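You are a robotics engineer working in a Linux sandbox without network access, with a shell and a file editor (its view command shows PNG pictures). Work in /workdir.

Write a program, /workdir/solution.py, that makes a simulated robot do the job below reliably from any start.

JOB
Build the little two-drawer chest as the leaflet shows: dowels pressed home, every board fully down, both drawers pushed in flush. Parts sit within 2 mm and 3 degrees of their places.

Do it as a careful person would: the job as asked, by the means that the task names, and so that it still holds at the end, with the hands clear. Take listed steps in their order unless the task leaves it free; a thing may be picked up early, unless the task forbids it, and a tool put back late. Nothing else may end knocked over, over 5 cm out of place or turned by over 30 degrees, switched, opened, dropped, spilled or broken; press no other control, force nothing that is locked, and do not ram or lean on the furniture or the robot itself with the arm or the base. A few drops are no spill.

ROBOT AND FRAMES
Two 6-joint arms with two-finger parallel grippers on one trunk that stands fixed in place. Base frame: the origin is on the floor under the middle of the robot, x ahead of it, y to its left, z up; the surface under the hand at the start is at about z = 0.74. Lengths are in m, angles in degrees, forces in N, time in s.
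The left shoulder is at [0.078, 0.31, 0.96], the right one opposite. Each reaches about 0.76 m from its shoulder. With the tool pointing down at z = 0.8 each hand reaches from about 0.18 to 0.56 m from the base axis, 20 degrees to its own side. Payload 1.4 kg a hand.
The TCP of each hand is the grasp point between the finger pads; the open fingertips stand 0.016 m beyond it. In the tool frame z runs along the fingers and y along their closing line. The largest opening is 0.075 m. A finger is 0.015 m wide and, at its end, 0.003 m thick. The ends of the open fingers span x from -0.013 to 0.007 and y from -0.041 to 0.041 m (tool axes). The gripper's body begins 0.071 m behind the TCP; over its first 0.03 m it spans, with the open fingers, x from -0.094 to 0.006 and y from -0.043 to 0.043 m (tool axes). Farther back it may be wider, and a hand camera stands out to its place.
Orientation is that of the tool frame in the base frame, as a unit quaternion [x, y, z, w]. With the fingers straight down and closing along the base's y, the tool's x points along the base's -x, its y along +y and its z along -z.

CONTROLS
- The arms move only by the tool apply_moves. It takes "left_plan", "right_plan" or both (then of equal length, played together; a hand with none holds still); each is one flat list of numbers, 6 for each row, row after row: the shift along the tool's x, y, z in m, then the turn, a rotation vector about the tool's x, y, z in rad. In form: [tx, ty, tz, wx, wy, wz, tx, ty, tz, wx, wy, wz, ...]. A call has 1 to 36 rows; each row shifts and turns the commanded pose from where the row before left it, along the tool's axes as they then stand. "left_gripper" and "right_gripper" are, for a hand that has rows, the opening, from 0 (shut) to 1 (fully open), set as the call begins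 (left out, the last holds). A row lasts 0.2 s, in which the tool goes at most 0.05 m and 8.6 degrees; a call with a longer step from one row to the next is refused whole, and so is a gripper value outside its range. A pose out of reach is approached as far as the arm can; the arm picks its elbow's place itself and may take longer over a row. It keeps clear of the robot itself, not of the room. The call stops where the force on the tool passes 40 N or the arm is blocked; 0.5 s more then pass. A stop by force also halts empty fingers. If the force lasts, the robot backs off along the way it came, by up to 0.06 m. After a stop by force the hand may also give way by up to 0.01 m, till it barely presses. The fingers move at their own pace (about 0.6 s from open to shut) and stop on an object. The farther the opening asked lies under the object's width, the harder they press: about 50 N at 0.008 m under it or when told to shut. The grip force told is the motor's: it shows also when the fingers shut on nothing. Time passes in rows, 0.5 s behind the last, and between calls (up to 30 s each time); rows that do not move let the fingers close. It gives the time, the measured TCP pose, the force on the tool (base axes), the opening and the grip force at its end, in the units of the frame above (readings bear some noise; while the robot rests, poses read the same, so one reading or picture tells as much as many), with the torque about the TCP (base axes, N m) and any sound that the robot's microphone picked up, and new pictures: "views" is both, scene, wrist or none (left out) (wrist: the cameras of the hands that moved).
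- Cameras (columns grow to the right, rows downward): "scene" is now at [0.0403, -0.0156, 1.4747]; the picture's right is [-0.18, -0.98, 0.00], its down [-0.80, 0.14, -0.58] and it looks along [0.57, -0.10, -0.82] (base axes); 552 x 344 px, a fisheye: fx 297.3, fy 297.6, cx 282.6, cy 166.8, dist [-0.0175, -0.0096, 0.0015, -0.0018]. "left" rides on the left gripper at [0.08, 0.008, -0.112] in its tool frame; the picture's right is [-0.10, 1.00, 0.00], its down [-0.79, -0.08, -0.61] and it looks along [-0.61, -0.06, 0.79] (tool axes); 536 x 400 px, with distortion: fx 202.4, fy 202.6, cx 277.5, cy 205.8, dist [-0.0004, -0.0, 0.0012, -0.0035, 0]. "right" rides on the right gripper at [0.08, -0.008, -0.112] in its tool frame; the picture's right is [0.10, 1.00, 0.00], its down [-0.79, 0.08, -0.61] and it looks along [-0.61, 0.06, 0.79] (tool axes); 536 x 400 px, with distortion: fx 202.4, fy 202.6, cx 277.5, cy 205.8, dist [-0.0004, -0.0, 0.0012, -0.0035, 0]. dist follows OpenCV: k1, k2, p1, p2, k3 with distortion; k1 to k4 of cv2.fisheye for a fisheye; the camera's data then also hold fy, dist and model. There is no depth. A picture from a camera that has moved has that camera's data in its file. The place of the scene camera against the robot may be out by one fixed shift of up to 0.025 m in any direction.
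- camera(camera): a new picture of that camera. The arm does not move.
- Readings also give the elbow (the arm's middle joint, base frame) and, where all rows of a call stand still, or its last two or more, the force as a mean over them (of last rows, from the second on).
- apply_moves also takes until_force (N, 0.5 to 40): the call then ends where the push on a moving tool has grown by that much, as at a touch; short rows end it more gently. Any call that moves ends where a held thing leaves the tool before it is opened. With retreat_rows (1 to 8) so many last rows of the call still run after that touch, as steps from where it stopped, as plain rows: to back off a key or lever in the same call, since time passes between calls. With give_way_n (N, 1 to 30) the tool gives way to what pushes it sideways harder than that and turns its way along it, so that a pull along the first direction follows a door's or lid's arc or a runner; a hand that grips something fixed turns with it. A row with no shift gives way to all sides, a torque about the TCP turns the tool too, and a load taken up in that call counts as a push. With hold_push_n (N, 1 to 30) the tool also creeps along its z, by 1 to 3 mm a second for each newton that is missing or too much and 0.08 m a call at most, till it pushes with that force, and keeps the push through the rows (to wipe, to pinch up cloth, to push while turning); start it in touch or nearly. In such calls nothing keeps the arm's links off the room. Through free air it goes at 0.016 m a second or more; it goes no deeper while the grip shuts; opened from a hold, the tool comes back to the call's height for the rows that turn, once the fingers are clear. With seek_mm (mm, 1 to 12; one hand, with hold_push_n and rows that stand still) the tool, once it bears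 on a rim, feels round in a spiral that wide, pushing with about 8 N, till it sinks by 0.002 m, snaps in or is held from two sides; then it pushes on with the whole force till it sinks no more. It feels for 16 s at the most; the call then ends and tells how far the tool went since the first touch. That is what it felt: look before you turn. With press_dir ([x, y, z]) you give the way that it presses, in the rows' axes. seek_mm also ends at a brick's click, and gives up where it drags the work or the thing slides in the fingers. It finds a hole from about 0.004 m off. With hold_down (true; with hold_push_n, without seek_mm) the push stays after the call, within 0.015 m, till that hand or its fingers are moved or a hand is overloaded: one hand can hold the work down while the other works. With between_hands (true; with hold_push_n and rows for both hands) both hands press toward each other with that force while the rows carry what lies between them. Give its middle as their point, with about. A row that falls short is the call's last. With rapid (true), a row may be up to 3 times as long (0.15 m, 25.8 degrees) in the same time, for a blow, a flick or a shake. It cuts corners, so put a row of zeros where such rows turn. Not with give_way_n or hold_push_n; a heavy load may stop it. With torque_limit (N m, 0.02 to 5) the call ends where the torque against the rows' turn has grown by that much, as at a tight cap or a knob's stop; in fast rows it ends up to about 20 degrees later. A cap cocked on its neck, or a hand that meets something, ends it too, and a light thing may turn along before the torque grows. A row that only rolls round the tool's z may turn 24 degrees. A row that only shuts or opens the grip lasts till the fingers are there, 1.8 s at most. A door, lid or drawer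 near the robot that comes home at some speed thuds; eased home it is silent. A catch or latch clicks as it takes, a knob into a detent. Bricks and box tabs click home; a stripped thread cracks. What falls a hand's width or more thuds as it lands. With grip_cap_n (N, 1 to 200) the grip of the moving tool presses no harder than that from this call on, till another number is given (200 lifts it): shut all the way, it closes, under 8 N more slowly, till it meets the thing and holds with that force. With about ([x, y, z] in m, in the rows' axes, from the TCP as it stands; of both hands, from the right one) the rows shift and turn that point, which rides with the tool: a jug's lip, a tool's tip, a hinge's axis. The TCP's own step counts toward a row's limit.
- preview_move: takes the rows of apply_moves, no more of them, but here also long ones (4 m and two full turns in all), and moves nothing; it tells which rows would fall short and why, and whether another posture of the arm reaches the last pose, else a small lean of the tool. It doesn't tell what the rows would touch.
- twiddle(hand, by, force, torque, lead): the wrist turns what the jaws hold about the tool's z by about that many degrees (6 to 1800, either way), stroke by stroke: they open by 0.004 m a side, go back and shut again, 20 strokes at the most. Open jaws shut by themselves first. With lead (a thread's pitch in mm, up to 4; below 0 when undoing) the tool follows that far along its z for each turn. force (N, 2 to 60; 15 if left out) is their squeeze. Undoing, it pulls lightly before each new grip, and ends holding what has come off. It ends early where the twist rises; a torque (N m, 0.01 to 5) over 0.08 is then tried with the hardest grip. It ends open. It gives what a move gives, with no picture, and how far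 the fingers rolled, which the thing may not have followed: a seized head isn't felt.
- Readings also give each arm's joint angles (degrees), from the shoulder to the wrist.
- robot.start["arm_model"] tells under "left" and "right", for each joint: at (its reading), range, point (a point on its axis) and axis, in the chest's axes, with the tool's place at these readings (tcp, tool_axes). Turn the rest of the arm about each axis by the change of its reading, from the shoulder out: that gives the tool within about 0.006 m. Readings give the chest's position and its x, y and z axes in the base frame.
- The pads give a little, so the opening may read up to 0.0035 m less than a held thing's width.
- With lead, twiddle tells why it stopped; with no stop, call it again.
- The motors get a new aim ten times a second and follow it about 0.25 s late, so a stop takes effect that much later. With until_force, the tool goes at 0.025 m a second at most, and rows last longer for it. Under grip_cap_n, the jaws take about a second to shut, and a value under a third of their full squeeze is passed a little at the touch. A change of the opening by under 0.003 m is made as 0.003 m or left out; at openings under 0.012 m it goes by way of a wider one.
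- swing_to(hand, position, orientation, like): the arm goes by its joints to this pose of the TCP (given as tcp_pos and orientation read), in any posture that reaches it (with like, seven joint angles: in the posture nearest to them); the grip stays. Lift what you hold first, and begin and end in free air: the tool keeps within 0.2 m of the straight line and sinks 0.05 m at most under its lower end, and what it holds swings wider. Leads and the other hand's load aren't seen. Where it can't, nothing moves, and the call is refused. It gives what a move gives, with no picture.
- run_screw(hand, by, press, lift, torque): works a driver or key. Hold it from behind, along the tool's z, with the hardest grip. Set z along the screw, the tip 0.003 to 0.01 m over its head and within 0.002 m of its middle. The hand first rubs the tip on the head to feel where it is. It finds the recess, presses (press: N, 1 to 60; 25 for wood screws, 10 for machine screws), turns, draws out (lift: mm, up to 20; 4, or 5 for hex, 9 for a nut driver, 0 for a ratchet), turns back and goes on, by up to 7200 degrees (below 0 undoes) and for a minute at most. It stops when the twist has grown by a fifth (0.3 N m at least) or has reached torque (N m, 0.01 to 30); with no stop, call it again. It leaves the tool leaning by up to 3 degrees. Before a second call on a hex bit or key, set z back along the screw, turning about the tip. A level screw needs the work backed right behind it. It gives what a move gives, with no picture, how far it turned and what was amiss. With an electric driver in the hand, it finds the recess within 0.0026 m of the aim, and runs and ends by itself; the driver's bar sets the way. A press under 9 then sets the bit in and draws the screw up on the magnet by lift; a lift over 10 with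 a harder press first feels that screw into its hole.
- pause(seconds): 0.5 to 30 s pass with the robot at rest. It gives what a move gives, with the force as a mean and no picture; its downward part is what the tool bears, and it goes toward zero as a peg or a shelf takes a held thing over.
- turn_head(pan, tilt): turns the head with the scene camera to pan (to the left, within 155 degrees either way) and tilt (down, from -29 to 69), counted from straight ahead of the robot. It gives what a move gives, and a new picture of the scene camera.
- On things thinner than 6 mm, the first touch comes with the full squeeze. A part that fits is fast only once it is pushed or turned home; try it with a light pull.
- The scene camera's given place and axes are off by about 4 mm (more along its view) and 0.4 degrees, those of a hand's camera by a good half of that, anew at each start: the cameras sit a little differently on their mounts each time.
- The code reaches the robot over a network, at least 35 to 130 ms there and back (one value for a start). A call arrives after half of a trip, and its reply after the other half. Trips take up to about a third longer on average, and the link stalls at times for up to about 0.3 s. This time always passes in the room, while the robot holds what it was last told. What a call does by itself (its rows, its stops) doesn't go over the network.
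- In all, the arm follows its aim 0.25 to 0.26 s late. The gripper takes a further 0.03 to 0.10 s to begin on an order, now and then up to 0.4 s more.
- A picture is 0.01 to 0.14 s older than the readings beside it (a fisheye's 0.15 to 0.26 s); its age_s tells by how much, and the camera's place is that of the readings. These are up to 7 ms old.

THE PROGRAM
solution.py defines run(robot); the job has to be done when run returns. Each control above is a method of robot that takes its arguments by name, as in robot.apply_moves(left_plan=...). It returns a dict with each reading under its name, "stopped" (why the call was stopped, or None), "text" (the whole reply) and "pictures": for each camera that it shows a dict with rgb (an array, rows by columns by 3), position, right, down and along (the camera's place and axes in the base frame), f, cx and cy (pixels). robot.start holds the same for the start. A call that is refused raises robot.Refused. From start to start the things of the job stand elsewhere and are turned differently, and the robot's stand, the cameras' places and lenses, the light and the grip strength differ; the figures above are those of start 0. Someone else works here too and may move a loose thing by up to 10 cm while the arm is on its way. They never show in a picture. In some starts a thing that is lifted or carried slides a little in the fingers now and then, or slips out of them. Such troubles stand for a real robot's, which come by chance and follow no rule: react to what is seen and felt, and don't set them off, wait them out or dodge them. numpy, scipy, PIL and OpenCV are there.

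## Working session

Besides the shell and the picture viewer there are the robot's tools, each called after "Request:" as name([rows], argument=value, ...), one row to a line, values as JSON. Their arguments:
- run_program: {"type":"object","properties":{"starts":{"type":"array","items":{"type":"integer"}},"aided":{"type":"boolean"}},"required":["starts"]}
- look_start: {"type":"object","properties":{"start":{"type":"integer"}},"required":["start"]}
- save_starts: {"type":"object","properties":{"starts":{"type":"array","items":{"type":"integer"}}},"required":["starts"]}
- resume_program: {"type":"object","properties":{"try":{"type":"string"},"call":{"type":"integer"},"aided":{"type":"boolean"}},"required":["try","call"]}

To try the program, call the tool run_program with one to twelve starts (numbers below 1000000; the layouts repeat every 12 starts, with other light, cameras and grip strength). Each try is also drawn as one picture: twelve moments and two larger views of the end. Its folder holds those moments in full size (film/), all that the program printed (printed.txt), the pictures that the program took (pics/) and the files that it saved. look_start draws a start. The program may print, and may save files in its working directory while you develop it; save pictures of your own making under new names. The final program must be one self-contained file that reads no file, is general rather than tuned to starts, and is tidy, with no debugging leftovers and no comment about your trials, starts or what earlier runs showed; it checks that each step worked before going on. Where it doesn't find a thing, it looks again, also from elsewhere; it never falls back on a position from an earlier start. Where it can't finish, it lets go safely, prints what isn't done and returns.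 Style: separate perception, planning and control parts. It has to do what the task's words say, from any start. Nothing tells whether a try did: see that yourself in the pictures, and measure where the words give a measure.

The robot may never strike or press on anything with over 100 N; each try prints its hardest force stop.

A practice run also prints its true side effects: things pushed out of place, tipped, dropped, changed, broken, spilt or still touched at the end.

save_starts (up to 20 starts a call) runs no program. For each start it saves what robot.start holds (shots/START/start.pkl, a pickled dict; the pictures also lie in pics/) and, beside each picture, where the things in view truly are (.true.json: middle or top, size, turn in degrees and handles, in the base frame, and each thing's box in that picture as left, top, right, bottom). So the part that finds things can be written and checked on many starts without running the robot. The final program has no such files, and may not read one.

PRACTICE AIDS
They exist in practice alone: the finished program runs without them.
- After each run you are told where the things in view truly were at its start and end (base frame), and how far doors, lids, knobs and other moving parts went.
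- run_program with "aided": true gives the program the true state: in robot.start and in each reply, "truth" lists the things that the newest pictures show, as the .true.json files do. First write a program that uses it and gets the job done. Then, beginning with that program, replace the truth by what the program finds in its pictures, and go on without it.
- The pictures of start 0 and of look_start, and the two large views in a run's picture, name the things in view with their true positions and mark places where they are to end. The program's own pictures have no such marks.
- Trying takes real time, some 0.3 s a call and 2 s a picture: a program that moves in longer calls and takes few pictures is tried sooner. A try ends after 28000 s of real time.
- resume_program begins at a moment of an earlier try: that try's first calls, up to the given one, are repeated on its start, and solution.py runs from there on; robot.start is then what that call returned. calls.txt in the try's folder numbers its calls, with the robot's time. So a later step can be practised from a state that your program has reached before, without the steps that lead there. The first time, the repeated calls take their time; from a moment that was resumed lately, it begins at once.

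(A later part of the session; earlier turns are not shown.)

```bash
cd /workdir; cat src/a_geometry.py src/b_kit.py
```

```text
"""Builds the two-drawer chest of the leaflet with a two-armed robot.

The work is described in the frame of the blue work board (x away from the robot, y to the
left, z up from the board's face).  The parts of the program are: geometry and kit, arm model,
perception, planning, control, and the steps of the job.
"""
import contextlib
import copy
import functools
import itertools

import cv2
import numpy as np
from scipy.spatial.transform import Rotation

MM = 0.001
DEG = np.pi / 180
HANDS = ('left', 'right')
UP = np.array([0, 0, 1.0])


class Trouble(Exception):
    """A step could not be done the way it was tried."""


# ======================================================================================
# Geometry
# ======================================================================================

def rot_x(a):
    c, s = np.cos(a), np.sin(a)
    return np.array([[1, 0, 0], [0, c, -s], [0, s, c]])


def rot_y(a):
    c, s = np.cos(a), np.sin(a)
    return np.array([[c, 0, s], [0, 1, 0], [-s, 0, c]])


def rot_z(a):
    c, s = np.cos(a), np.sin(a)
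    return np.array([[c, -s, 0], [s, c, 0], [0, 0, 1]])


def rot_about(vector):
    return cv2.Rodrigues(np.asarray(vector, float))[0]


def rotvec(R):
    return Rotation.from_matrix(R).as_rotvec()


def pose(p=(0, 0, 0), R=None):
    T = np.eye(4)
    T[:3, 3] = p
    if R is not None:
        T[:3, :3] = R
    return T


def inverse(T):
    return np.linalg.inv(T)


def apply(T, points):
    """One or many points, moved by one or many poses."""
    points = np.asarray(points)
    shift = T[..., :3, 3] if T.ndim == 2 or points.ndim == 1 else T[..., None, :3, 3]
    return points @ np.swapaxes(T[..., :3, :3], -1, -2) + shift


def step_pose(step):
    """Pose of a small step: a shift and a rotation vector."""
    return pose(step[:3], rot_about(step[3:]))


def step_between(A, B):
    """The step, in the axes of A, that leads from pose A to pose B."""
    return np.r_[A[:3, :3].T @ (B[:3, 3] - A[:3, 3]), rotvec(A[:3, :3].T @ B[:3, :3])]


def shifted(T, shift):
    T = T.copy()
    T[..., :3, 3] += shift
    return T


def raised(T, height):
    return shifted(T, (0, 0, height))


def blend(A, B, share):
    return A @ step_pose(share * step_between(A, B))


def unit(v):
    v = np.asarray(v, float)
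    return v / np.linalg.norm(v, axis=-1, keepdims=True)


def heading(T):
    return np.arctan2(T[1, 0], T[0, 0])


def surface(lo, hi, spacing):
    """Points on the faces of a box."""
    counts = np.maximum(np.ceil((hi - lo) / spacing).astype(int), 1)
    cells = np.stack(np.meshgrid(*(np.arange(n + 1) for n in counts)), axis=-1).reshape(-1, 3)
    return lo + (hi - lo) * cells[np.any((cells == 0) | (cells == counts), axis=1)] / counts


def spread(x, y, z, rx, ry, rz):
    """Covariance of a pose from standard deviations in millimetres and degrees."""
    return np.diag(np.square([x * MM, y * MM, z * MM, rx * DEG, ry * DEG, rz * DEG]))


# ======================================================================================
# The kit: shapes of the parts, in millimetres, each in its own frame
# ======================================================================================

OTHER, WHITE, BLUE, WOOD, PINK, BLACK, BROWN, GREY = range(8)
RESTING = spread(1.5, 1.5, 0.1, 0.05, 0.05, 0.8)


class Part:
    """A rigid thing, and where it is.

    Its outline comes from boxes and from round pieces (pins, holes); the bulk lists further
    boxes that only take up room.  The play is the covariance of the ways in which it can shift.
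    A held part has a hand, and a grip: its pose in that tool's frame.  A part that has been
    put on the chest has that for its base, until it is found to be home.
    """

    def __init__(self, name, boxes=(), rounds=(), bulk=(), at=None, edges=True):
        self.name = name
        self.boxes, self.bulk = ([(np.array(b[0:6:2]) * MM, np.array(b[1:6:2]) * MM, b[6]) for b in group]
                                 for group in (boxes, bulk))
        self.rounds = [(points * MM, colour) for points, colour in rounds]
        self.edges = edges
        self.pose = self.taken_from = np.eye(4) if at is None else at
        self.cov, self.play = spread(0.4, 0.4, 0.2, 0.1, 0.1, 0.2), RESTING
        self.hand = self.grip = self.base = None
        self.home = self.lost = False

    def doubt(self, play, frame=None):
        """Sets how uncertain the pose is, along and about the axes of a frame (or of the board, at the part)."""
        local = inverse(self.pose) @ (pose(self.pose[:3, 3]) if frame is None else frame)
        turn = np.kron(np.eye(2), local[:3, :3])
        turn[:3, 3:] = np.cross(local[:3, 3], local[:3, :3].T).T
        self.cov = self.play = turn @ play @ turn.T

    def stir(self, size):
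        """Allows for the part having shifted by so many times its play."""
        self.cov = self.cov + size ** 2 * self.play

    def rest(self, level):
        """Takes the part to stand upright on a level."""
        self.pose = pose([*self.pose[:2, 3], level], rot_z(heading(self.pose)))
        self.doubt(RESTING)

    def at(self, place):
        """A copy at another pose."""
        twin = copy.copy(self)
        twin.pose = place
        return twin

    def shell(self, spacing=0.015):
        """Points all over the part, in its own frame."""
        return np.vstack([surface(lo, hi, spacing) for lo, hi, _ in self.boxes + self.bulk])


def turned(profile, x=0.0, y=0.0):
    """Points on an upright round piece; the profile lists (height, radius)."""
    a = np.arange(16) * np.pi / 8
    return np.vstack([np.c_[x + r * np.cos(a), y + r * np.sin(a), np.full(16, z)] for z, r in profile])


PEGS = (-42, 30)
PLINTH_TOP = 17
HOLES = [(x, y) for y in (-127.5, 0, 127.5) for x in PEGS]
HOLDER_Y = -178
HOLDER_HOLES = [(x, HOLDER_Y) for x in (-100, -60, -20, 20, 60, 100)]
UPRIGHTS = {'partition': (54.2, 185, 0), 'right side': (67.5, 232, -127.5), 'left side': (67.5, 279, 127.5)}
BACK_Y = 322
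RACKS = [(y, 40, 8) for _, y, _ in UPRIGHTS.values()] + [(BACK_Y, 75, 2)]
TABLE = -9
RAILS = (-150, -50)


def make_board():
    """The work board with all that is fixed to it: a dowel holder, rails and clips."""
    rails = [(*RAILS, y - 6, y + 6, 0, 25, BLACK) for y in (-70, 70)]
    clips = [(a * x - 8, a * x + 8, y + b * (half + 3) - 3, y + b * (half + 3) + 3, 0, 16, BLACK)
             for y, x, half in RACKS for a in (-1, 1) for b in (-1, 1)]
    boxes = [(-180, 180, -350.3, 350.3, -8, -0.7, BLUE), (-120, 120, -193.3, -163, 0.5, 11.3, BLACK)]
    return Part('work board', boxes, bulk=rails + clips)


class Chest(Part):
    """The plinth with all that has come home on it; its frame is under the plinth's middle."""

    def __init__(self):
        holes = [(turned([(PLINTH_TOP, 4.2)], x, y), BLACK) for x, y in HOLES]
        super().__init__('chest', [(-67.4, 67.4, -134.8, 134.8, 2.5, 16.8, WHITE)], holes, at=pose((0.085, 0, 0)))

    def join(self, part, place):
        """Makes a part a piece of the chest, at a place in its frame."""
        boxes, bulk = ([(*np.sort(apply(place, [lo, hi]), axis=0), colour) for lo, hi, colour in group]
                       for group in (part.boxes, part.bulk))
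        bare = [(points, colour) for points, colour in self.rounds
                if not any(np.all((lo < points.mean(axis=0)) & (points.mean(axis=0) < hi)) for lo, hi, _ in boxes + bulk)]
        self.rounds = bare + [(apply(place, points), colour) for points, colour in part.rounds]
        self.boxes, self.bulk, part.home = self.boxes + boxes, self.bulk + bulk, True


def make_upright(name):
    rear, y, _ = UPRIGHTS[name]
    pins = [(turned([(75, 4), (82.5, 4), (84.7, 2.5)], x), WOOD) for x in PEGS]
    return Part(name, [(-67.5, rear, -7.4, 7.4, 0.5, 74.7, WHITE)], pins,
                [(x - 4, x + 4, -4, 4, 75, 85, WOOD) for x in PEGS], pose((0, y * MM, 0)))


def make_back():
    return Part('back', [(-124.5, 124.5, -1.4, 1.4, -0.3, 73.2, BROWN)], at=pose((0, BACK_Y * MM, 0)))


def make_top():
    return Part('top', [(-67.4, 67.4, -134.8, 134.8, 0.3, 14.8, WHITE), (55.6, 67.4, -134.8, 134.8, 14.8, 40, WHITE)],
                at=pose((-0.1, 0, 0.025)))


def make_drawer(at):
    """A drawer; its frame is at the middle of the front's lower edge, with x toward the back."""
    boxes = [(0, 7.8, -55.1, 55.1, 0.5, 72.8, PINK), (7.8, 116.5, -55.1, -50.2, 0, 62.8, WOOD), (7.8, 116.5, 50.2, 55.1, 0, 62.8, WOOD),
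             (113.7, 118.7, -52.5, 52.5, 0, 62.8, WOOD), (7.8, 113.7, -50.2, 50.2, 0, 4.2, WOOD)]
    knob = turned([(-20, 5), (-16, 8.5), (-12, 4.5)])[:, ::-1] + [0, 0, 39]
    return Part('drawer', boxes, [(knob, WOOD)], [(-20, 0, -8.5, 8.5, 30.5, 47.5, WOOD)], at)


def make_dowel(at):
    """A dowel; its frame is in its middle, with z along it."""
    shape = turned([(-15, 2.6), (-13.3, 4), (13.3, 4), (15, 2.6)])
    return Part('dowel', rounds=[(shape, WOOD)], bulk=[(-3.8, 3.8, -3.8, 3.8, -15, 15, WOOD)], at=at)


def make_room(distance):
    """The table, and the space taken by the leaflets, by things beside the board and by the robot."""
    trunk = 160 - distance / MM
    return Part('room', [(-215, 600, -900, 900, -60, TABLE, GREY)], edges=False, bulk=[
        (265, 600, -900, 900, TABLE, 260, OTHER), (-215, 270, 395, 900, TABLE, 70, OTHER),
        (-215, 270, -900, -395, TABLE, 70, OTHER), (trunk - 200, trunk, -900, 900, -300, 700, OTHER)])


class World:
    """What is known of the things on the table."""

    def __init__(self):
        self.room, self.board, self.chest = None, make_board(), Chest()
        self.uprights = [make_upright(name) for name in UPRIGHTS]
        self.back, self.top = make_back(), make_top()
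        self.drawers, self.dowels = [], []

    def parts(self):
        """The work board, and all that can move on it."""
        parts = [self.board, self.chest, *self.uprights, self.back, self.top, *self.drawers, *self.dowels]
        return [part for part in parts if not part.home]

    def loose_dowels(self):
        return [dowel for dowel in self.dowels if not dowel.hand]

    def load(self, hand):
        return next((part for part in self.parts() if part.hand == hand), None)
```

```bash
cd /workdir; cat src/i_control.py src/j_survey.py
```

```text
# ======================================================================================
# Control: moving the soft arms, gripping, pressing and looking
# ======================================================================================

def rows_along(hand, joints):
    tools = [forward(q, hand) for q in joints]
    return np.array([step_between(a, b) for a, b in zip(tools, tools[1:])])


def paced(paths, steps):
    """Joint angles, row by row, along the hands' paths: with given row lengths, starting and ending gently."""
    moves = np.array([rows_along(hand, path) for hand, path in paths.items()])
    sizes = np.maximum(np.linalg.norm(moves[..., :3], axis=2), np.linalg.norm(moves[..., 3:], axis=2) / 3.2).max(axis=0)
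    run = np.r_[0, np.cumsum(sizes / steps + 1e-9)]
    for count in itertools.count(1):
        speeds = np.minimum(1, np.minimum(np.arange(1, count + 1) / 2, np.arange(count, 0, -1) / 3))
        if speeds.sum() >= run[-1]:
            break
    marks = np.r_[0, np.cumsum(speeds), speeds.sum()] * run[-1] / speeds.sum()
    return {hand: np.array([np.interp(marks, run, column) for column in path.T]).T for hand, path in paths.items()}


def parked(hand):
    """Joint angles that keep a hand out of the way and out of the scene camera's view."""
    side = 1 if hand == 'left' else -1
    return backward(pose([0.28, side * 0.53, 0.97], tool_axes(side * 20 * DEG, 15 * DEG)), hand)


class Rig:
    """Works the robot, and keeps the world and the calibration in step with it."""

    def __init__(self, robot, world):
        self.robot, self.world = robot, world
        self.arms = {hand: Arm(hand, robot.start) for hand in HANDS}
        lenses = {hand: Picture(robot.start['pictures'][hand], hand) for hand in HANDS}
        self.cal = Calibration({hand: inverse(forward(arm.q, hand)) @ lenses[hand].given for hand, arm in self.arms.items()})
        self.plan = Planner(world, self.cal, self.arms, lenses)
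        self.tool = self.plan.tool
        self.onlooker = None

    def call(self, name, **arguments):
        try:
            reply = getattr(self.robot, name)(**arguments)
        except self.robot.Refused as refusal:
            raise Trouble(f'{name} was refused: {refusal}')
        for hand, arm in self.arms.items():
            if hand + '_tcp_pos' in reply:
                moved = arm.read(reply)
                if moved > 0.15 * DEG:
                    self.cal.travelled(hand, moved)
        self.carry()
        return reply

    def carry(self):
        for part in self.world.parts():
            if part.hand:
                part.pose = self.tool(part.hand) @ part.grip

    def send(self, joints, opening=None, **options):
        """One call of rows through the joint angles of one or both hands; raises Trouble if they do not all run."""
        for hand, path in joints.items():
            options[hand + '_plan'] = rows_along(hand, path).ravel().tolist()
            if opening is not None:
                options[hand + '_gripper'] = float(np.clip(opening / FULL_OPENING, 0, 1))
            self.arms[hand].command = path[-1]
        try:
            reply = self.call('apply_moves', **options)
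            fault = reply['stopped'] or next((key for key in reply if 'hand out of reach' in key), None)
            if fault:
                raise Trouble(fault)
        except Trouble:
            for hand in joints:
                self.forget_command(hand)
            raise
        return reply

    def hold_still(self, *hands, rows=1, **options):
        return self.send({hand: [self.arms[hand].command] * (rows + 1) for hand in hands}, **options)

    def forget_command(self, hand):
        arm = self.arms[hand]
        arm.command, arm.command_known, arm.sag = arm.q, False, np.zeros(6)

    def follow(self, paths, steps, opening=None):
        joints = paced({hand: np.vstack([self.arms[hand].command, path]) for hand, path in paths.items()}, steps)
        for first in range(0, min(map(len, joints.values())) - 1, 36):
            self.send({hand: path[first:first + 37] for hand, path in joints.items()}, opening)

    def regain_command(self, hand):
        """Puts the command where the arm is, after a call that has left it unknown."""
        arm = self.arms[hand]
        if not arm.command_known:
            tool, arm.command = forward(arm.q, hand), arm.q
            with contextlib.suppress(Trouble):
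                self.call('swing_to', hand=hand, position=tool[:3, 3].tolist(),
                          orientation=Rotation.from_matrix(tool[:3, :3]).as_quat().tolist())
            arm.command_known = True

    def move(self, hand, goal, opening=None):
        """Takes a hand to some joint angles, along a free way."""
        arm = self.arms[hand]
        if not np.all(np.isfinite(goal)):
            raise Trouble(f'the {hand} hand does not reach')
        self.onlooker = None if hand == self.onlooker else self.onlooker
        self.regain_command(hand)
        path, clear = self.plan.route(hand, goal, max(arm.width, opening or 0))
        steps = np.clip(1.2 * np.minimum(clear[1:], clear[:-1]), 0.008, 0.03 if self.world.load(hand) else 0.04)
        fade = np.clip(np.linspace(4, -4, len(path)), 0, 1)[:, None]
        last = np.clip((path[-1] - path[max(-4, -len(path))]) / STICKING, -1, 1)
        path = path + fade * (arm.command - arm.q) + fade[::-1] * 0.8 * STICKING * last
        arm.sag = np.zeros(6)
        self.follow({hand: path[1:]}, steps, opening)

    def travel(self, hand, tool, opening=None):
        self.move(hand, self.cal.joints(hand, tool), opening)

    def go(self, hand, tool, opening=None):
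        """Takes a hand to a pose, with the other one out of its way."""
        if self.plan.near(hand, tool):
            self.park(other(hand))
        self.travel(hand, tool, opening)

    def park(self, *hands):
        for hand in hands:
            if np.abs(self.arms[hand].q - parked(hand)).max() > 5 * DEG:
                self.move(hand, parked(hand))

    def course(self, hand, goal, force=(0, 0, 0), point=TIP_MIDDLE):
        """Commands that move a hand straight to a pose, leading each joint by its friction and by a force to be added."""
        self.regain_command(hand)
        arm = self.arms[hand]
        start, shares = self.tool(hand) @ pose(point), np.linspace(0, 1, 9)
        tools = np.array([blend(start, goal @ pose(point), share) for share in shares]) @ pose(-point)
        path = self.cal.joints(hand, tools, arm.sense)
        way = path[-1] - path[0]
        path += self.cal.joints(hand, goal, np.where(np.abs(way) > 0.15 * DEG, np.sign(way), arm.sense)) - path[-1]
        if not np.all(np.isfinite(path)):
            raise Trouble(f'the {hand} hand does not reach')
        moving = np.abs(way) > np.array([0.03, 0.03, 0.04, 0.06, 0.08, 0.25]) * DEG
        lead = arm.command - arm.q
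        taut = (lead - arm.sag) * np.sign(way) > 0.5 * STICKING
        lead = np.where(moving & ~taut, arm.sag + STICKING * np.sign(way), lead)
        extra = jacobian(path[-1], hand, point)[:3].T @ self.cal.board()[:3, :3] @ force / STIFFNESS
        path = path[1:] + lead + shares[1:, None] * extra
        path[-1] = np.where(moving, path[-1], arm.command + extra)
        return path

    def glide(self, hand, goal, step=0.008, **options):
        self.follow({hand: self.course(hand, goal, **options)}, step)

    def shove(self, hand, shift, step):
        """Shifts a hand's command, whatever the hand bears on."""
        command = forward(self.arms[hand].command, hand)
        shifts = np.linspace(0, 1, 5)[1:, None] * (self.cal.board()[:3, :3] @ shift)
        self.follow({hand: backward(np.array([shifted(command, shift) for shift in shifts]), hand)}, step)

    def is_at(self, hand, goal, point, within, way, turn):
        """Whether a point of a hand is where the goal puts it; along a given way it may be further off."""
        error = apply(self.tool(hand), point) - apply(goal, point)
        askew = np.linalg.norm(step_between(self.tool(hand), goal)[3:])
        return np.linalg.norm(error - 0.6 * (error @ way) * way) < within and askew < turn

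    def settle(self, hand, goal, point=TIP_MIDDLE, within=0.0008, tries=4, way=UP, turn=DEG):
        """Corrects a hand until it is at its goal, or has had so many tries."""
        for _ in range(tries):
            if self.is_at(hand, goal, point, within, way, turn):
                break
            self.glide(hand, goal, point=point)

    def relax(self, *hands):
        """Takes back the commands to where the arms are, so that they no longer push."""
        for hand in hands:
            self.regain_command(hand)
        self.follow({hand: [self.arms[hand].q] for hand in hands}, 0.015)
        for hand in hands:
            self.arms[hand].sag = np.zeros(6)

    def rise(self, hand, height, step=0.01):
        """Lifts a hand straight up, or as nearly so as the arm can."""
        self.glide(hand, self.cal.tool(hand, self.plan.lifted(hand, self.arms[hand].q, height)), step)

    def press(self, hand, force, rows=8, **options):
        """Presses straight down, and tells if something snapped home."""
        try:
            reply = self.call('apply_moves', hold_push_n=force, press_dir=(-self.tool(hand)[2, :3]).tolist(),
                              **{hand + '_plan': [0.0] * 6 * rows}, **options)
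        finally:
            self.forget_command(hand)
            self.world.chest.stir(1)
        return 'snap' in str(reply.get('heard'))

    def set_fingers(self, hand, opening, **options):
        self.hold_still(hand, opening=opening, **options)
        return self.arms[hand].width

    def release(self, hand, opening):
        load = self.world.load(hand)
        if load:
            load.hand = None
        self.set_fingers(hand, opening)
        self.world.chest.stir(0.5)

    def look(self, *hands):
        """Takes pictures, also with an onlooker's camera, and refines all by them; tells the pictures and the parts seen."""
        hands += (self.onlooker,) * (self.onlooker not in (None, *hands))
        reply = self.hold_still(*hands, views='wrist')
        pictures = [Picture(reply['pictures'][hand], hand) for hand in hands]
        for picture in pictures:
            arm = self.arms[picture.hand]
            picture.pose, picture.cov, _ = self.cal.expect(arm.hand, arm.q, arm.sense)
        blockers = [self.world.room] + [self.plan.hand(hand) for hand in HANDS]
        tools = {hand: self.tool(hand) for hand in HANDS}
        parts = self.world.parts()
        seen = observe(pictures, parts, blockers)
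        for picture in pictures:
            picture.blockers, picture.solids = blockers, Solids(parts + blockers[1:])
            tools[picture.hand] = picture.pose @ self.cal.fingers[picture.hand]
            if picture.sound:
                self.cal.learn(picture.hand, self.arms[picture.hand].q, self.arms[picture.hand].sense, picture)
        for part in seen:
            if part.hand:
                part.grip = inverse(tools[part.hand]) @ part.pose
        self.carry()
        return pictures, seen


# ======================================================================================
# The job: finding the board and the loose parts
# ======================================================================================

BOARD_LEVEL = 0.749
DRAWER_AREA = (-0.185, 0.3, -0.37, 0.37)
DOWEL_AREA = (-0.2, 0.42, -0.42, 0.42)
# Tool places (x, y toward the hand's side, z) and attitudes (swing, tilt, roll) for the first pictures.
FIRST_VIEWS = [(-0.03, 0.1, 0.2, 0, 15, 0), (0, 0.06, 0.17, 0, 25, 50), (-0.02, 0.12, 0.16, 0, 20, -50),
               (-0.05, 0.08, 0.15, 30, 25, 0), (-0.03, 0.12, 0.16, -25, 25, 0)]


class Survey:
    """Finds out where the board, the hands and the loose parts are."""

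    def __init__(self, rig):
        self.rig, self.world, self.cal, self.plan = rig, rig.world, rig.cal, rig.plan

    def begin(self):
        self.rig.follow({hand: np.linspace(self.rig.arms[hand].q, parked(hand), 8)[1:] for hand in HANDS}, 0.04)
        self.overview()
        for hand in HANDS:
            self.calibrate(hand)

    def scene(self):
        """A scene picture that is fitted to the board, and the board's pose as this camera has it."""
        for pan, tilt in ((6, 55), (0, 50), (18, 58), (-10, 60)):
            picture = Picture(self.rig.call('turn_head', pan=pan, tilt=tilt)['pictures']['scene'])
            rough = find_board(picture, BOARD_LEVEL)
            if rough is not None:
                self.world.room = self.world.room or make_room(rough[0, 3])
                picture.pose, picture.cov = inverse(rough) @ picture.given, spread(15, 15, 15, 0.8, 0.8, 0.8)
                known = [part for part in self.world.parts() if not part.lost and not part.hand]
                picture.blockers = [self.world.room]
                refine([picture], known, [], picture.blockers)
                if picture.sound:
                    board = picture.given @ inverse(picture.pose)
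                    return picture, pose([*board[:2, 3], BOARD_LEVEL], rot_z(heading(board)))
        raise Trouble('the work board is not in sight')

    def overview(self):
        """Places the board and the drawers by the scene camera."""
        picture, board = self.scene()
        self.cal.set_board(board, 15 * MM, 1.2 * DEG)
        self.add_drawers(picture)

    def relocate(self):
        """Looks over the whole board for the parts that are no longer where they were."""
        self.rig.park(*HANDS)
        picture = self.scene()[0]
        self.world.drawers = [drawer for drawer in self.world.drawers if not drawer.lost]
        for part in self.world.parts():
            if part.lost:
                place = track_down(picture, part, [rest for rest in self.world.parts() if rest is not part])
                if place is None:
                    raise Trouble(f'the {part.name} is nowhere to be seen')
                part.pose, part.lost = place, False
                part.doubt(spread(3, 3, 3, 1, 1, 2))
        self.add_drawers(picture)

    def shift_board(self, board, shift, turn):
        self.world.room.pose = inverse(board) @ self.cal.board() @ self.world.room.pose
        self.cal.set_board(board, shift, turn)
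        self.rig.carry()

    def add_drawers(self, picture):
        masks = []
        for _ in range(4):
            picture.solids, picture.free = Solids(self.world.parts() + masks), None
            place = spot_drawer(picture, DRAWER_AREA) if len(self.world.drawers) < 2 else None
            if place is None:
                break
            drawer = make_drawer(place)
            drawer.doubt(spread(5, 5, 2, 1.5, 1.5, 4))
            (self.world.drawers if confirm(picture, drawer, self.world.parts()) else masks).append(drawer)
            drawer.rest(0)
            drawer.stir(2)

    def calibrate(self, hand):
        side = 1 if hand == 'left' else -1
        sound, offsets = 0, []
        for x, y, z, swing, tilt, roll in FIRST_VIEWS:
            place = np.array([x, side * y, z])
            outward = unit((place - apply(inverse(self.cal.board()), SHOULDER[hand])) * [1, 1, 0])
            R = tool_axes(np.arctan2(outward[1], outward[0]) - side * swing * DEG, tilt * DEG, roll * DEG)
            tools = np.array([pose(place - back * outward, R) for back in np.arange(0, 0.25, 0.01)])
            reachable = joint_room(self.cal.joints(hand, tools)) > 3 * DEG
            if reachable.any():
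                self.rig.travel(hand, tools[reachable.argmax()], FULL_OPENING)
                picture = self.rig.look(hand)[0][0]
                sound += picture.sound
                offsets.append(spot_fingers(picture, self.rig.arms[hand].width, self.cal.fingers[hand]))
        self.rig.park(hand)
        offsets = [offset for offset in offsets if offset is not None]
        if sound < 3 or not offsets:
            raise Trouble(f'the {hand} camera does not make out the board and the fingers')
        self.cal.fingers[hand] = self.cal.fingers[hand] @ step_pose(np.median(offsets, axis=0))

    def look_at(self, points, weights, hands=HANDS):
        """Takes the picture that shows most of some weighted points; None if no hand can look there."""
        views = {hand: self.plan.view(hand, points, weights) for hand in hands}
        hand = max(hands, key=lambda hand: views[hand][1])
        if views[hand][0] is None:
            return None
        self.rig.go(hand, views[hand][0])
        return self.rig.look(hand)[0][0]

    def watch(self, part, way):
        """Posts the free hand where its camera shows the chest and a held part on its way there."""
        hand = other(part.hand)
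        tool = self.plan.vantage(hand, part, way)[0]
        if tool is not None:
            self.rig.travel(hand, tool)
            self.rig.onlooker = hand
        self.rig.look(part.hand)

    def inspect(self, part):
        """Measures how a part stands on the chest, and tells if it was seen."""
        views = {hand: self.plan.vantage(hand, part) for hand in HANDS}
        hand = min(HANDS, key=lambda hand: views[hand][1])
        if views[hand][0] is None:
            raise Trouble(f'no hand can look at the {part.name}')
        self.rig.go(hand, views[hand][0])
        part.stir(0.5)
        return part in self.rig.look(hand)[1]

    def update_dowels(self, picture, area=DOWEL_AREA):
        """Strikes out the loose dowels that a picture does not show where it should, and enters the new ones."""
        if not picture.sound:
            return
        counts = picture.counts
        for dowel in self.world.loose_dowels():
            looked, found = counts.get(dowel, (0, 0))
            if looked >= 10 and found < 0.45 * looked:
                self.world.dowels.remove(dowel)
        picture.solids, picture.free = Solids(self.world.parts() + picture.blockers[1:]), None
        for place in spot_dowels([picture], self.plan.things(), area):
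            dowel = make_dowel(place)
            dowel.doubt(spread(2, 2, 1, 3, 3, 8) if abs(place[2, 2]) < 0.5 else spread(1, 1, 3, 3, 3, 1))
            if confirm(picture, dowel, self.world.parts()) and stands_out(picture, dowel):
                axis, eye = apply(dowel.pose, [[0, 0, z] for z in (-0.008, 0, 0.008)]), picture.pose[:3, 3]
                twice = self.world.dowels and np.isfinite(Solids(self.world.dowels).cast(eye, axis - eye)[0]).any()
                # Next to a drawer, wood counts as a dowel only if the drawer itself has been made out.
                walled = any(Solids([drawer]).distance(axis).min() < (0.002 if looked < 1.7 * found else 0.02)
                             for drawer, (looked, found) in counts.items() if drawer in self.world.drawers)
                if not twice and not walled and Solids(self.world.parts()).distance(axis).max() > 0.002:
                    self.world.dowels.append(dowel)

    def find_dowels(self, wanted, near=None, views=12):
        """Looks round, first near the holder or a given point, until so many loose dowels are known."""
        points, open_ = resting_places(self.plan.things(), 0.008, DOWEL_AREA)
        points = points[open_]
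        middle = np.c_[np.clip(points[:, 0], -0.12, 0.3), np.full(len(points), HOLDER_Y * MM)] if near is None else near[:2]
        weights = np.exp(-np.linalg.norm(points[:, :2] - middle, axis=1) / 0.05) * np.where(points[:, 2] > 0.03, 0.1, 1)
        for _ in range(views):
            if len(self.world.loose_dowels()) >= wanted:
                break
            some = self.plan.random.choice(len(points), 700, p=weights / weights.sum())
            picture = self.look_at(points[some], np.ones(len(some)))
            if picture is None:
                weights[some] *= 0.1
            else:
                weights *= 1.02 - np.minimum(1, 1.5 * sight(picture, points)[1])
                self.update_dowels(picture)
```

```bash
cd /workdir; cat src/k_board.py src/l_dowels.py
```

```text
# ======================================================================================
# The job: handling parts, and bringing the work within reach
# ======================================================================================

IN_HAND = spread(1.2, 0.3, 1.2, 0.5, 2, 0.4)


def drawer_places(spacing, turns):
    """Poses at which a drawer rests safely on the board."""
    return [pose((x, y, 0), rot_z(turn)) @ pose((-0.055, 0, 0)) for turn in turns
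            for x in np.arange(-0.15, 0.151, spacing) for y in np.arange(-0.324, 0.325, spacing)]


class Bench:
    """Takes hold of parts and moves them about."""

    def __init__(self, survey):
        self.survey, self.rig, self.world, self.cal, self.plan = survey, survey.rig, survey.world, survey.cal, survey.plan

    def line_up(self, hand, aim, gap, point=TIP_MIDDLE, way=UP, within=0.0008, turn=DEG, tries=4):
        """Brings a hand, under the cameras' eyes, to a gap short of the pose that the aim gives by the latest pictures."""
        for _ in range(3):
            self.rig.settle(hand, shifted(aim(), gap * way), point, within, tries, way, turn)
            self.rig.look(hand)
            if self.rig.is_at(hand, shifted(aim(), gap * way), point, 1.5 * within, way, 1.5 * turn):
                break

    def grip(self, hand, *widths):
        """Shuts the fingers, and checks that they have stopped on something of one of these widths."""
        width = self.rig.set_fingers(hand, 0)
        if not any(max(wanted - 0.004, 0.001) < width < wanted + 0.0025 for wanted in widths):
            raise Trouble(f'the {hand} fingers have missed their hold')
        return width

    def check_hold(self, part, doubt=IN_HAND):
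        """Measures how a part sits in the fingers."""
        part.doubt(doubt, self.rig.tool(part.hand))
        seen = self.rig.look(part.hand)[1]
        if self.rig.arms[part.hand].width < 0.001:
            raise Trouble(f'the {part.name} has slipped from the fingers')
        return part in seen

    def take(self, part, choice):
        """Grips a wall of a part from above and lifts the part."""
        hand = choice.hand
        self.rig.go(hand, raised(part.pose @ choice.tool, 0.05), choice.opening)
        part.stir(0.7)
        if part not in self.rig.look(hand)[1]:
            part.lost = True
            raise Trouble(f'the {part.name} is not where it was')
        self.line_up(hand, lambda: part.pose @ choice.tool, 0.028, within=0.0012)
        self.rig.glide(hand, part.pose @ choice.tool)
        self.rig.settle(hand, part.pose @ choice.tool, within=0.0015, tries=2)
        self.rig.look(hand)
        self.pinch(part, choice)
        part.taken_from, part.base = part.pose, None
        self.rig.rise(hand, 0.03)
        self.check_hold(part)

    def pinch(self, part, choice):
        """Shuts the fingers on a wall, which draws it in line with them."""
        self.grip(choice.hand, choice.width)
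        off = step_between(choice.tool, inverse(part.pose) @ self.rig.tool(choice.hand))
        part.hand, part.grip = choice.hand, inverse(choice.tool @ step_pose(off * [1, 0, 1, 0, 1, 0]))

    def pass_on(self, part, choice):
        """Has the other hand take a held wall from above."""
        giver, taker = part.hand, choice.hand
        self.bring(part, self.plan.rendezvous(part, choice))
        self.rig.travel(taker, raised(part.pose @ choice.tool, 0.05), choice.opening + 0.006)
        for gap in (0.028, 0.028, 0):
            self.rig.look(*HANDS)
            self.rig.settle(taker, raised(part.pose @ choice.tool, gap), within=0.0015, tries=3)
        self.pinch(part, choice)
        self.rig.set_fingers(giver, choice.opening + 0.006)
        self.rig.rise(giver, 0.04)
        self.rig.park(giver)
        self.check_hold(part)

    def hover(self, part, base, place, point=(0, 0, 0), way=UP, within=0.0008, turn=0.4 * DEG, tries=7):
        """Lines up a point of a held part with a place in the frame of a base."""
        self.line_up(part.hand, lambda: base.pose @ place @ inverse(part.grip), 0, apply(part.grip, point), way, within, turn, tries)

    def bring(self, part, place):
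        self.rig.go(part.hand, place @ inverse(part.grip))
        self.check_hold(part)

    def set_down(self, part, place):
        hand = part.hand
        self.bring(part, raised(place, 0.025))
        self.hover(part, self.world.board, raised(place, 0.006), within=0.002, turn=DEG, tries=4)
        self.rig.glide(hand, raised(place, -0.0015) @ inverse(part.grip), 0.003)
        self.rig.release(hand, self.rig.arms[hand].width + 0.012)
        part.rest(place[2, 3])
        self.rig.rise(hand, 0.04)
        self.rig.look(hand)

    def fetch(self, part, last_grips, goals, grips=None, stages=()):
        """Takes up a part so that it can go through its goals, and sets it down for a new grip where that is needed."""
        for _ in range(4):
            choice, stage = self.plan.transfer(part, last_grips, goals, grips or last_grips, stages)
            if not choice:
                break
            self.take(part, choice)
            if stage is None:
                return
            self.set_down(part, stage)
        raise Trouble(f'no hand can bring the {part.name} to its place')

    def move_aside(self, part, grasp):
        """Moves a drawer or the loose top the least way that makes room for a grasp; tells if it could."""
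        if part is self.world.top:
            grips, places = TOP_GRIPS, [pose((x, y, 0.025), rot_z(turn * DEG)) for x in (-0.13, -0.115, -0.1, -0.085)
                                        for y in np.arange(-0.05, 0.051, 0.01) for turn in (0, -12, 12)]
        else:
            grips, places = DRAWER_GRIPS, drawer_places(0.012, heading(part.pose) + np.array([0, -20, 20, -45, 45]) * DEG)
        places.sort(key=lambda place: np.linalg.norm(step_between(part.pose, place) * [1, 1, 0, 0, 0, 0.06]))
        space = Space([part])
        clear = (place for place in self.plan.vacant(part, places)
                 if space.leeway(part.pose @ inverse(place) @ grasp.tool, grasp.opening) > 0.0055)
        for place in itertools.islice(clear, 12):
            choice = self.plan.either(grips, [part.pose, place], [part])
            if choice.score > -5:
                self.take(part, choice)
                self.set_down(part, place)
                return True
        return False

    def push_down(self, point, force):
        """Presses on a point with the shut fingers."""
        choice = self.plan.either(touches(point + 0.008 * UP, -UP), [np.eye(4)])
        if not choice:
            raise Trouble('no hand can press there')
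        self.rig.go(choice.hand, raised(choice.tool, 0.015), 0.0)
        self.line_up(choice.hand, lambda: choice.tool, -0.003, within=0.0015)
        self.rig.press(choice.hand, force, rows=20)
        self.rig.relax(choice.hand)
        self.rig.rise(choice.hand, 0.035)

    def take_handle(self, hand, moved):
        for _ in range(3):
            choice = self.plan.handle(hand, moved)
            if not choice:
                raise Trouble(f'the {hand} hand finds no hold on the work board')
            self.rig.go(hand, raised(choice.tool, 0.05 if hand == 'right' else 0.075), choice.opening)
            self.survey.update_dowels(self.rig.look(hand)[0][0])
            if Space(self.plan.things()).leeway(choice.tool, choice.opening) > 0.002:
                break
        self.rig.settle(hand, raised(choice.tool, 0.05 if hand == 'right' else 0.075), within=0.002)
        self.line_up(hand, lambda: choice.tool, 0.014, within=0.0012)
        self.rig.glide(hand, choice.tool)
        self.grip(hand, choice.width)
        return choice.opening

    def slide_board(self, goal):
        """Slides the work board with both hands to a pose in the base frame."""
        start = self.cal.board()
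        moved = inverse(start) @ goal
        openings = {hand: self.take_handle(hand, moved) for hand in HANDS}
        first = {hand: self.rig.tool(hand) for hand in HANDS}
        way = unit(moved[:3, 3])
        try:
            for stride in range(10):
                gaps = {hand: apply(moved, first[hand][:3, 3]) - self.rig.tool(hand)[:3, 3] for hand in HANDS}
                left_over = max(gap @ way for gap in gaps.values())
                if left_over < 0.005:
                    break
                rest = max(left_over - 0.05, 0)
                self.rig.follow({hand: self.rig.course(hand, shifted(moved @ first[hand], -rest * way), force=way * 4 * (stride == 0))
                                 for hand in HANDS}, 0.006)
        finally:
            self.rig.relax(*HANDS)
            before, after = (np.array([tools[hand][:3, 3] * [1, 1, 0] for hand in HANDS])
                             for tools in (first, {hand: self.rig.tool(hand) for hand in HANDS}))
            R = rot_z(np.diff([np.arctan2(*(ends[0] - ends[1])[1::-1]) for ends in (before, after)])[0])
            self.survey.shift_board(start @ pose(after.mean(axis=0) - R @ before.mean(axis=0), R), 4 * MM, 0.7 * DEG)
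            self.world.dowels = []
            for hand in HANDS:
                self.rig.set_fingers(hand, openings[hand])
            for hand in HANDS:
                self.rig.rise(hand, 0.09, 0.012)
            for hand in HANDS:
                self.rig.look(hand)


# ======================================================================================
# The job: the dowels
# ======================================================================================

DEEP, SHALLOW = 0.0155, 0.0105
DOWEL_SINKS = 0.011
DOWEL_IN_HAND = spread(1.5, 0.3, 1.5, 1.5, 5, 1.5)


class Dowelling:
    """Picks up the dowels, stands them up by passing them from hand to hand, and presses them into the plinth."""

    def __init__(self, bench):
        self.bench, self.survey, self.rig, self.world, self.plan = bench, bench.survey, bench.rig, bench.world, bench.plan
        self.empty = list(HOLES)
        self.misses = []

    def mouth(self, hole):
        return apply(self.world.chest.pose, np.array([*hole, PLINTH_TOP]) * MM)

    def ease_at(self, hand, hole):
        """How easily a hand presses a dowel into a hole, and how far it leans for that."""
        options = [(standing_grips(self.mouth(hole) + [0, 0, 0.022], DEEP, [lean]), lean) for lean in (12, 18, 24)]
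        return max((self.plan.ease(hand, grips.tools).max() - (lean - 12) / 5, lean * DEG) for grips, lean in options)

    def holes_of(self, hand):
        """The empty holes that a hand serves about as well as the other one; those it serves far better come first."""
        lead = {hole: max(self.ease_at(hand, hole)[0], -20) - max(self.ease_at(other(hand), hole)[0], -20) for hole in self.empty}
        return sorted((hole for hole in self.empty if lead[hole] > -1), key=lambda hole: -lead[hole])

    def advance(self):
        """Does the next thing toward one more dowel in the plinth."""
        dowel = next((dowel for dowel in self.world.dowels if dowel.hand), None)
        if dowel is None:
            return self.take_next()
        holes, overlap = self.holes_of(dowel.hand), self.overlap(dowel)
        upright = dowel.grip[2, 2] > 0.8 and 0.0115 < overlap < 0.019
        for hole in holes if upright else ():
            choice = self.way_to_insert(dowel, hole)
            if choice.score > -7:
                return self.insert(dowel, hole, choice)
        if abs(dowel.grip[1, 2]) > 0.5 or overlap > 0.016 or not self.hand_over(dowel):
            self.lay_out(dowel)
        return None

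    @staticmethod
    def overlap(dowel):
        """How much of a held dowel's length is not clear of the fingers, counted from its held end."""
        along = np.arange(-0.015, 0.0151, 0.0005)
        points = apply(dowel.grip, along[:, None] * UP) * [1, 0, 1]
        between = Solids([make_hand('', 0, np.eye(4))]).distance(points) < 0.0002
        return along[between].max(initial=-0.015) + 0.015

    def way_to_take(self, hand, dowel, squeeze, ignore=()):
        if stands(dowel):
            grips = standing_grips(dowel.pose[:3, 3], *((DEEP, (12, 20, 28)) if self.holes_of(hand) else (SHALLOW, (36, 28))))
        elif squeeze:
            return self.plan.squeeze(hand, dowel, ignore)
        else:
            grips = free_end_grips(dowel.pose)
        return self.plan.choose(hand, grips, [np.eye(4)], [dowel, *ignore])

    def choose_dowel(self, ignore=()):
        """The worth of the loose dowel that is best taken next, the dowel, the way to take it, and whether that is a mere squeeze."""
        serves = {hand: bool(self.holes_of(hand)) for hand in HANDS}
        best = (-np.inf, None, Choice(), False)
        for squeeze in (False, True):
            for dowel, hand in itertools.product(self.world.loose_dowels(), HANDS):
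                if squeeze and (best[0] > -3.5 or stands(dowel)):
                    continue
                choice = self.way_to_take(hand, dowel, squeeze, ignore)
                direct = serves[hand] if stands(dowel) else serves[other(hand)]
                worth = choice.score - 2.5 * squeeze - 1.5 * (not direct and not squeeze) + 2 * stands(dowel) - 2 * self.missed(dowel)
                best = max(best, (worth, dowel, choice, squeeze), key=lambda option: option[0])
        return best

    def missed(self, dowel):
        return sum(np.linalg.norm(dowel.pose[:3, 3] - miss) < 0.012 for miss in self.misses)

    def take_next(self):
        """Takes the handiest loose dowel; if none is handy, looks for more or nudges one."""
        if not self.world.loose_dowels():
            self.survey.find_dowels(len(self.empty))
        worth, dowel, choice, squeeze = self.choose_dowel()
        if worth < -6 and len(self.world.loose_dowels()) < len(self.empty):
            self.survey.find_dowels(len(self.empty), views=5)
            worth, dowel, choice, squeeze = self.choose_dowel()
        if worth < -6 and self.clear_way(worth):
            return None
        if worth < -6:
            pushes = [(self.plan.nudge(hand, loose), loose) for loose in self.world.loose_dowels() for hand in HANDS if not stands(loose)]
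            push, loose = max(pushes, key=lambda pair: pair[0].score - 2 * self.missed(pair[1]), default=(Choice(), None))
            if push and push.score - 2 * self.missed(loose) > worth - 1:
                return self.nudge(loose, push)
        if not choice:
            self.world.dowels = []
            raise Trouble('no loose dowel can be taken')
        return self.pick(dowel, choice, squeeze)

    def clear_way(self, worth):
        """Moves a drawer or the top aside if that makes a dowel much easier to take, and tells if it did."""
        for part in [*self.world.drawers, self.world.top]:
            if Solids([part]).distance(np.array([dowel.pose[:3, 3] for dowel in self.world.loose_dowels()] + [9 * UP]), 0.1).min() < 0.07:
                better, _, choice, _ = self.choose_dowel([part])
                if better > max(worth + 2, -7) and self.bench.move_aside(part, choice):
                    return True
        return False

    def approach(self, dowel, choice, replan):
        """Brings a hand over a dowel and looks; tells the choice as it stands then, or None if the dowel is gone."""
        planned = dowel.pose
        self.misses.append(planned[:3, 3])
        self.rig.go(choice.hand, raised(choice.tool, 0.04), choice.opening)
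        dowel.cov = dowel.cov + spread(1.5, 1.5, 1.5, 3, 3, 0) * (not stands(dowel))
        known = list(self.world.dowels)
        self.survey.update_dowels(self.rig.look(choice.hand)[0][0], np.repeat(planned[:2, 3], 2) + [-0.07, 0.07, -0.07, 0.07])
        if dowel not in self.world.dowels or any(part.lost for part in self.world.parts()):
            return None
        if self.world.dowels != known or np.linalg.norm(step_between(planned, dowel.pose)[:5] * [1, 1, 1, 0.015, 0.015]) > 0.002:
            choice = replan()
            if choice.score < -9:
                return None
            self.rig.go(choice.hand, raised(choice.tool, 0.04), choice.opening)
        return choice

    def nudge(self, dowel, push):
        push = self.approach(dowel, push, lambda: self.plan.nudge(push.hand, dowel))
        if push:
            stroke = unit(push.tool[:3, 0] * [1, 1, 0]) * (NUDGE + 0.006)
            self.bench.line_up(push.hand, lambda: push.tool, 0.012, within=0.0012)
            self.rig.glide(push.hand, push.tool, 0.005)
            self.rig.glide(push.hand, shifted(push.tool, stroke), 0.004)
            self.world.dowels.remove(dowel)
            self.rig.rise(push.hand, 0.035)
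            self.survey.find_dowels(len(self.world.loose_dowels()) + 1, dowel.pose[:3, 3] + stroke, 4)

    def pick(self, dowel, choice, squeeze):
        hand = choice.hand
        choice = self.approach(dowel, choice, lambda: self.way_to_take(hand, dowel, squeeze))
        if not choice:
            return
        planned = dowel.pose

        def aim():
            return shifted(choice.tool, (dowel.pose - planned)[:3, 3] * [1, 1, stands(dowel)])

        self.bench.line_up(hand, aim, 0.019 if stands(dowel) else 0.011)
        self.rig.glide(hand, raised(aim(), 0 if stands(dowel) else -0.0015), 0.005)
        self.world.dowels.remove(dowel)
        self.clamp(hand, dowel)
        self.world.dowels.append(dowel)
        hole = next((hole for hole in self.empty if np.linalg.norm(self.mouth(hole)[:2] - planned[:2, 3]) < 0.004), None)
        if hole and stands(dowel):
            self.drive(dowel, hole)
        else:
            self.rig.rise(hand, 0.04)
            self.check_hold(dowel)

    def clamp(self, hand, dowel):
        width, tool = self.bench.grip(hand, 0.008, 0.03), self.rig.tool(hand)
        if width < 0.0053:
            raise Trouble(f'the {hand} fingers hold something thinner than a dowel')
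        grip = inverse(tool) @ dowel.pose
        if abs(grip[1, 2]) > 0.5:
            grip[:3, 2] = np.cross([0, 1, 0], tool[2, :3])
        dowel.hand, dowel.grip = hand, clamped(grip, width > 0.02)
        dowel.pose = tool @ dowel.grip

    def check_hold(self, dowel):
        return self.bench.check_hold(dowel, DOWEL_IN_HAND)

    def lay_out(self, dowel):
        """Lays a held dowel on the loose top, where there is room to take it by one end."""
        hand = dowel.hand
        picker = other(hand) if not self.holes_of(other(hand)) else hand
        axis = dowel.pose[:3, 2]
        level = rot_about(np.cross(axis, unit(axis * [1, 1, 0]))) @ dowel.pose[:3, :3]
        places = [self.world.top.pose @ pose((x, y, 0.019), rot_z(turn) @ level) for x in (-0.03, -0.01, 0.01)
                  for y in np.arange(-0.09, 0.1, 0.03) for turn in np.arange(0, 360, 15) * DEG]
        places = [place for place in places if place[0, 3] > RAILS[0] * MM]
        tools = np.array(places) @ inverse(dowel.grip)
        tools[:, 2, 3] += np.maximum(places[0][2, 3] - 0.004 - apply(tools, TIP_CORNERS)[..., 2].min(axis=1), 0)
        opening = self.rig.arms[hand].width + 0.01
        scores = self.plan.ease(hand, tools) + safety(Space(self.plan.things()).leeway(raised(tools, 0.005), opening) - 0.003)
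        picks, space = np.array([free_end_grips(place).tools for place in places]), Space(self.plan.things())
        scores = scores[:, None] + self.plan.ease(picker, picks)
        hopeful = scores > scores.max() - 5
        # The dowel may come to rest a little off its place.
        scores[hopeful] += safety(space.leeway(picks[hopeful], 0.018) - 0.005)
        scores = np.where(hopeful, scores, -np.inf).max(axis=1)
        i = scores.argmax()
        if scores[i] < -14:
            raise Trouble('there is no room to lay the dowel down')
        self.rig.go(hand, raised(tools[i], 0.03))
        self.rig.look(hand)
        self.rig.settle(hand, raised(tools[i], 0.008), within=0.002)
        self.rig.glide(hand, raised(tools[i], -0.001), 0.004)
        self.rig.release(hand, opening)
        dowel.pose = pose([*dowel.pose[:2, 3], places[i][2, 3]], places[i][:3, :3])
        dowel.doubt(spread(3, 3, 0.4, 1, 1, 8))
        self.rig.rise(hand, 0.035)
        self.rig.look(hand)

    def hand_over(self, dowel):
        giver, taker = dowel.hand, other(dowel.hand)
        holes = self.holes_of(taker)
        leans, overlap = ([self.ease_at(taker, holes[0])[1]], DEEP) if holes else ([50 * DEG, 75 * DEG], SHALLOW)
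        meeting = self.plan.meeting(dowel, leans, overlap)
        if meeting is None:
            return False
        giving, taking, lean = meeting
        self.rig.go(giver, giving)
        self.check_hold(dowel)
        self.rig.travel(taker, shifted(taking, 0.05 * dowel.pose[:3, 2]), 0.02)
        wanted = axial_grip(lean, min(overlap, 0.028 - self.overlap(dowel)))

        def aim():
            options = spun(dowel.pose @ FLIP, 360) @ inverse(wanted)
            return options[np.argmax(np.sum(options[:, :3, :3] * taking[:3, :3], axis=(1, 2)))]

        for gap in (0.032, overlap + 0.004, overlap + 0.004):
            self.rig.look(*HANDS)
            self.rig.settle(taker, shifted(aim(), gap * dowel.pose[:3, 2]), way=dowel.pose[:3, 2])
        self.rig.glide(taker, aim(), 0.005)
        self.rig.settle(taker, aim(), within=0.0012, tries=2, way=np.zeros(3))
        self.rig.look(*HANDS)
        self.clamp(taker, dowel)
        dowel.doubt(DOWEL_IN_HAND / 2, self.rig.tool(taker))
        self.rig.set_fingers(giver, 0.02)
        self.rig.glide(giver, shifted(self.rig.tool(giver), 0.04 * unit(0.5 * dowel.pose[:3, 2] - self.rig.tool(giver)[:3, 2])))
        self.rig.look(*HANDS)
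        self.rig.park(giver)
        self.check_hold(dowel)
        return True

    def way_to_insert(self, dowel, hole):
        grips = Grips(0.01, [(tool, 0) for tool in spun(pose(self.mouth(hole) + DOWEL_END) @ FLIP, 48) @ inverse(dowel.grip)])
        grips.merits = -np.abs(self.plan.cal.joints(dowel.hand, grips.tools)[:, 4]) * 6
        return self.plan.choose(dowel.hand, grips, [np.eye(4)])

    def insert(self, dowel, hole, choice):
        hand = dowel.hand
        self.rig.go(hand, raised(choice.tool, 0.025))
        self.check_hold(dowel)
        foot = apply(dowel.grip, DOWEL_END)
        self.bench.line_up(hand, lambda: plumb(choice.tool, dowel.grip, self.mouth(hole)), 0.004, foot, tries=6)
        snapped = self.rig.press(hand, 22, seek_mm=6)
        off = apply(dowel.pose, DOWEL_END) - self.mouth(hole)
        if not snapped and (off[2] > -0.005 or np.linalg.norm(off[:2]) > 0.009):
            self.rig.rise(hand, 0.012 - off[2])
            raise Trouble('the dowel has not found its hole')
        self.drive(dowel, hole, snapped)

    def drive(self, dowel, hole, snapped=False):
        """Presses a dowel that is in its hole home, lets go, and measures how far it stands out."""
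        hand, chest = dowel.hand, self.world.chest
        home = pose(np.array([*hole, PLINTH_TOP]) * MM + DOWEL_END - DOWEL_SINKS * UP)
        snapped = snapped or self.rig.press(hand, 28, rows=15)
        self.rig.relax(hand)
        self.rig.release(hand, 0.02)
        dowel.pose = chest.pose @ raised(home, 0 if snapped else 0.002)
        dowel.doubt(spread(1, 1, 0.5 if snapped else 3, 0.5, 0.5, 0.5))
        self.rig.rise(hand, 0.035)
        seen = dowel in self.rig.look(hand)[1]
        if not seen and not snapped:
            self.world.dowels.remove(dowel)
            self.survey.find_dowels(len(self.world.loose_dowels()) + 1, self.mouth(hole), 3)
        elif dowel.pose[2, 3] < home[2, 3] + (0.002 if snapped else 0.001):
            self.empty.remove(hole)
            self.world.dowels.remove(dowel)
            chest.join(dowel, home)
```

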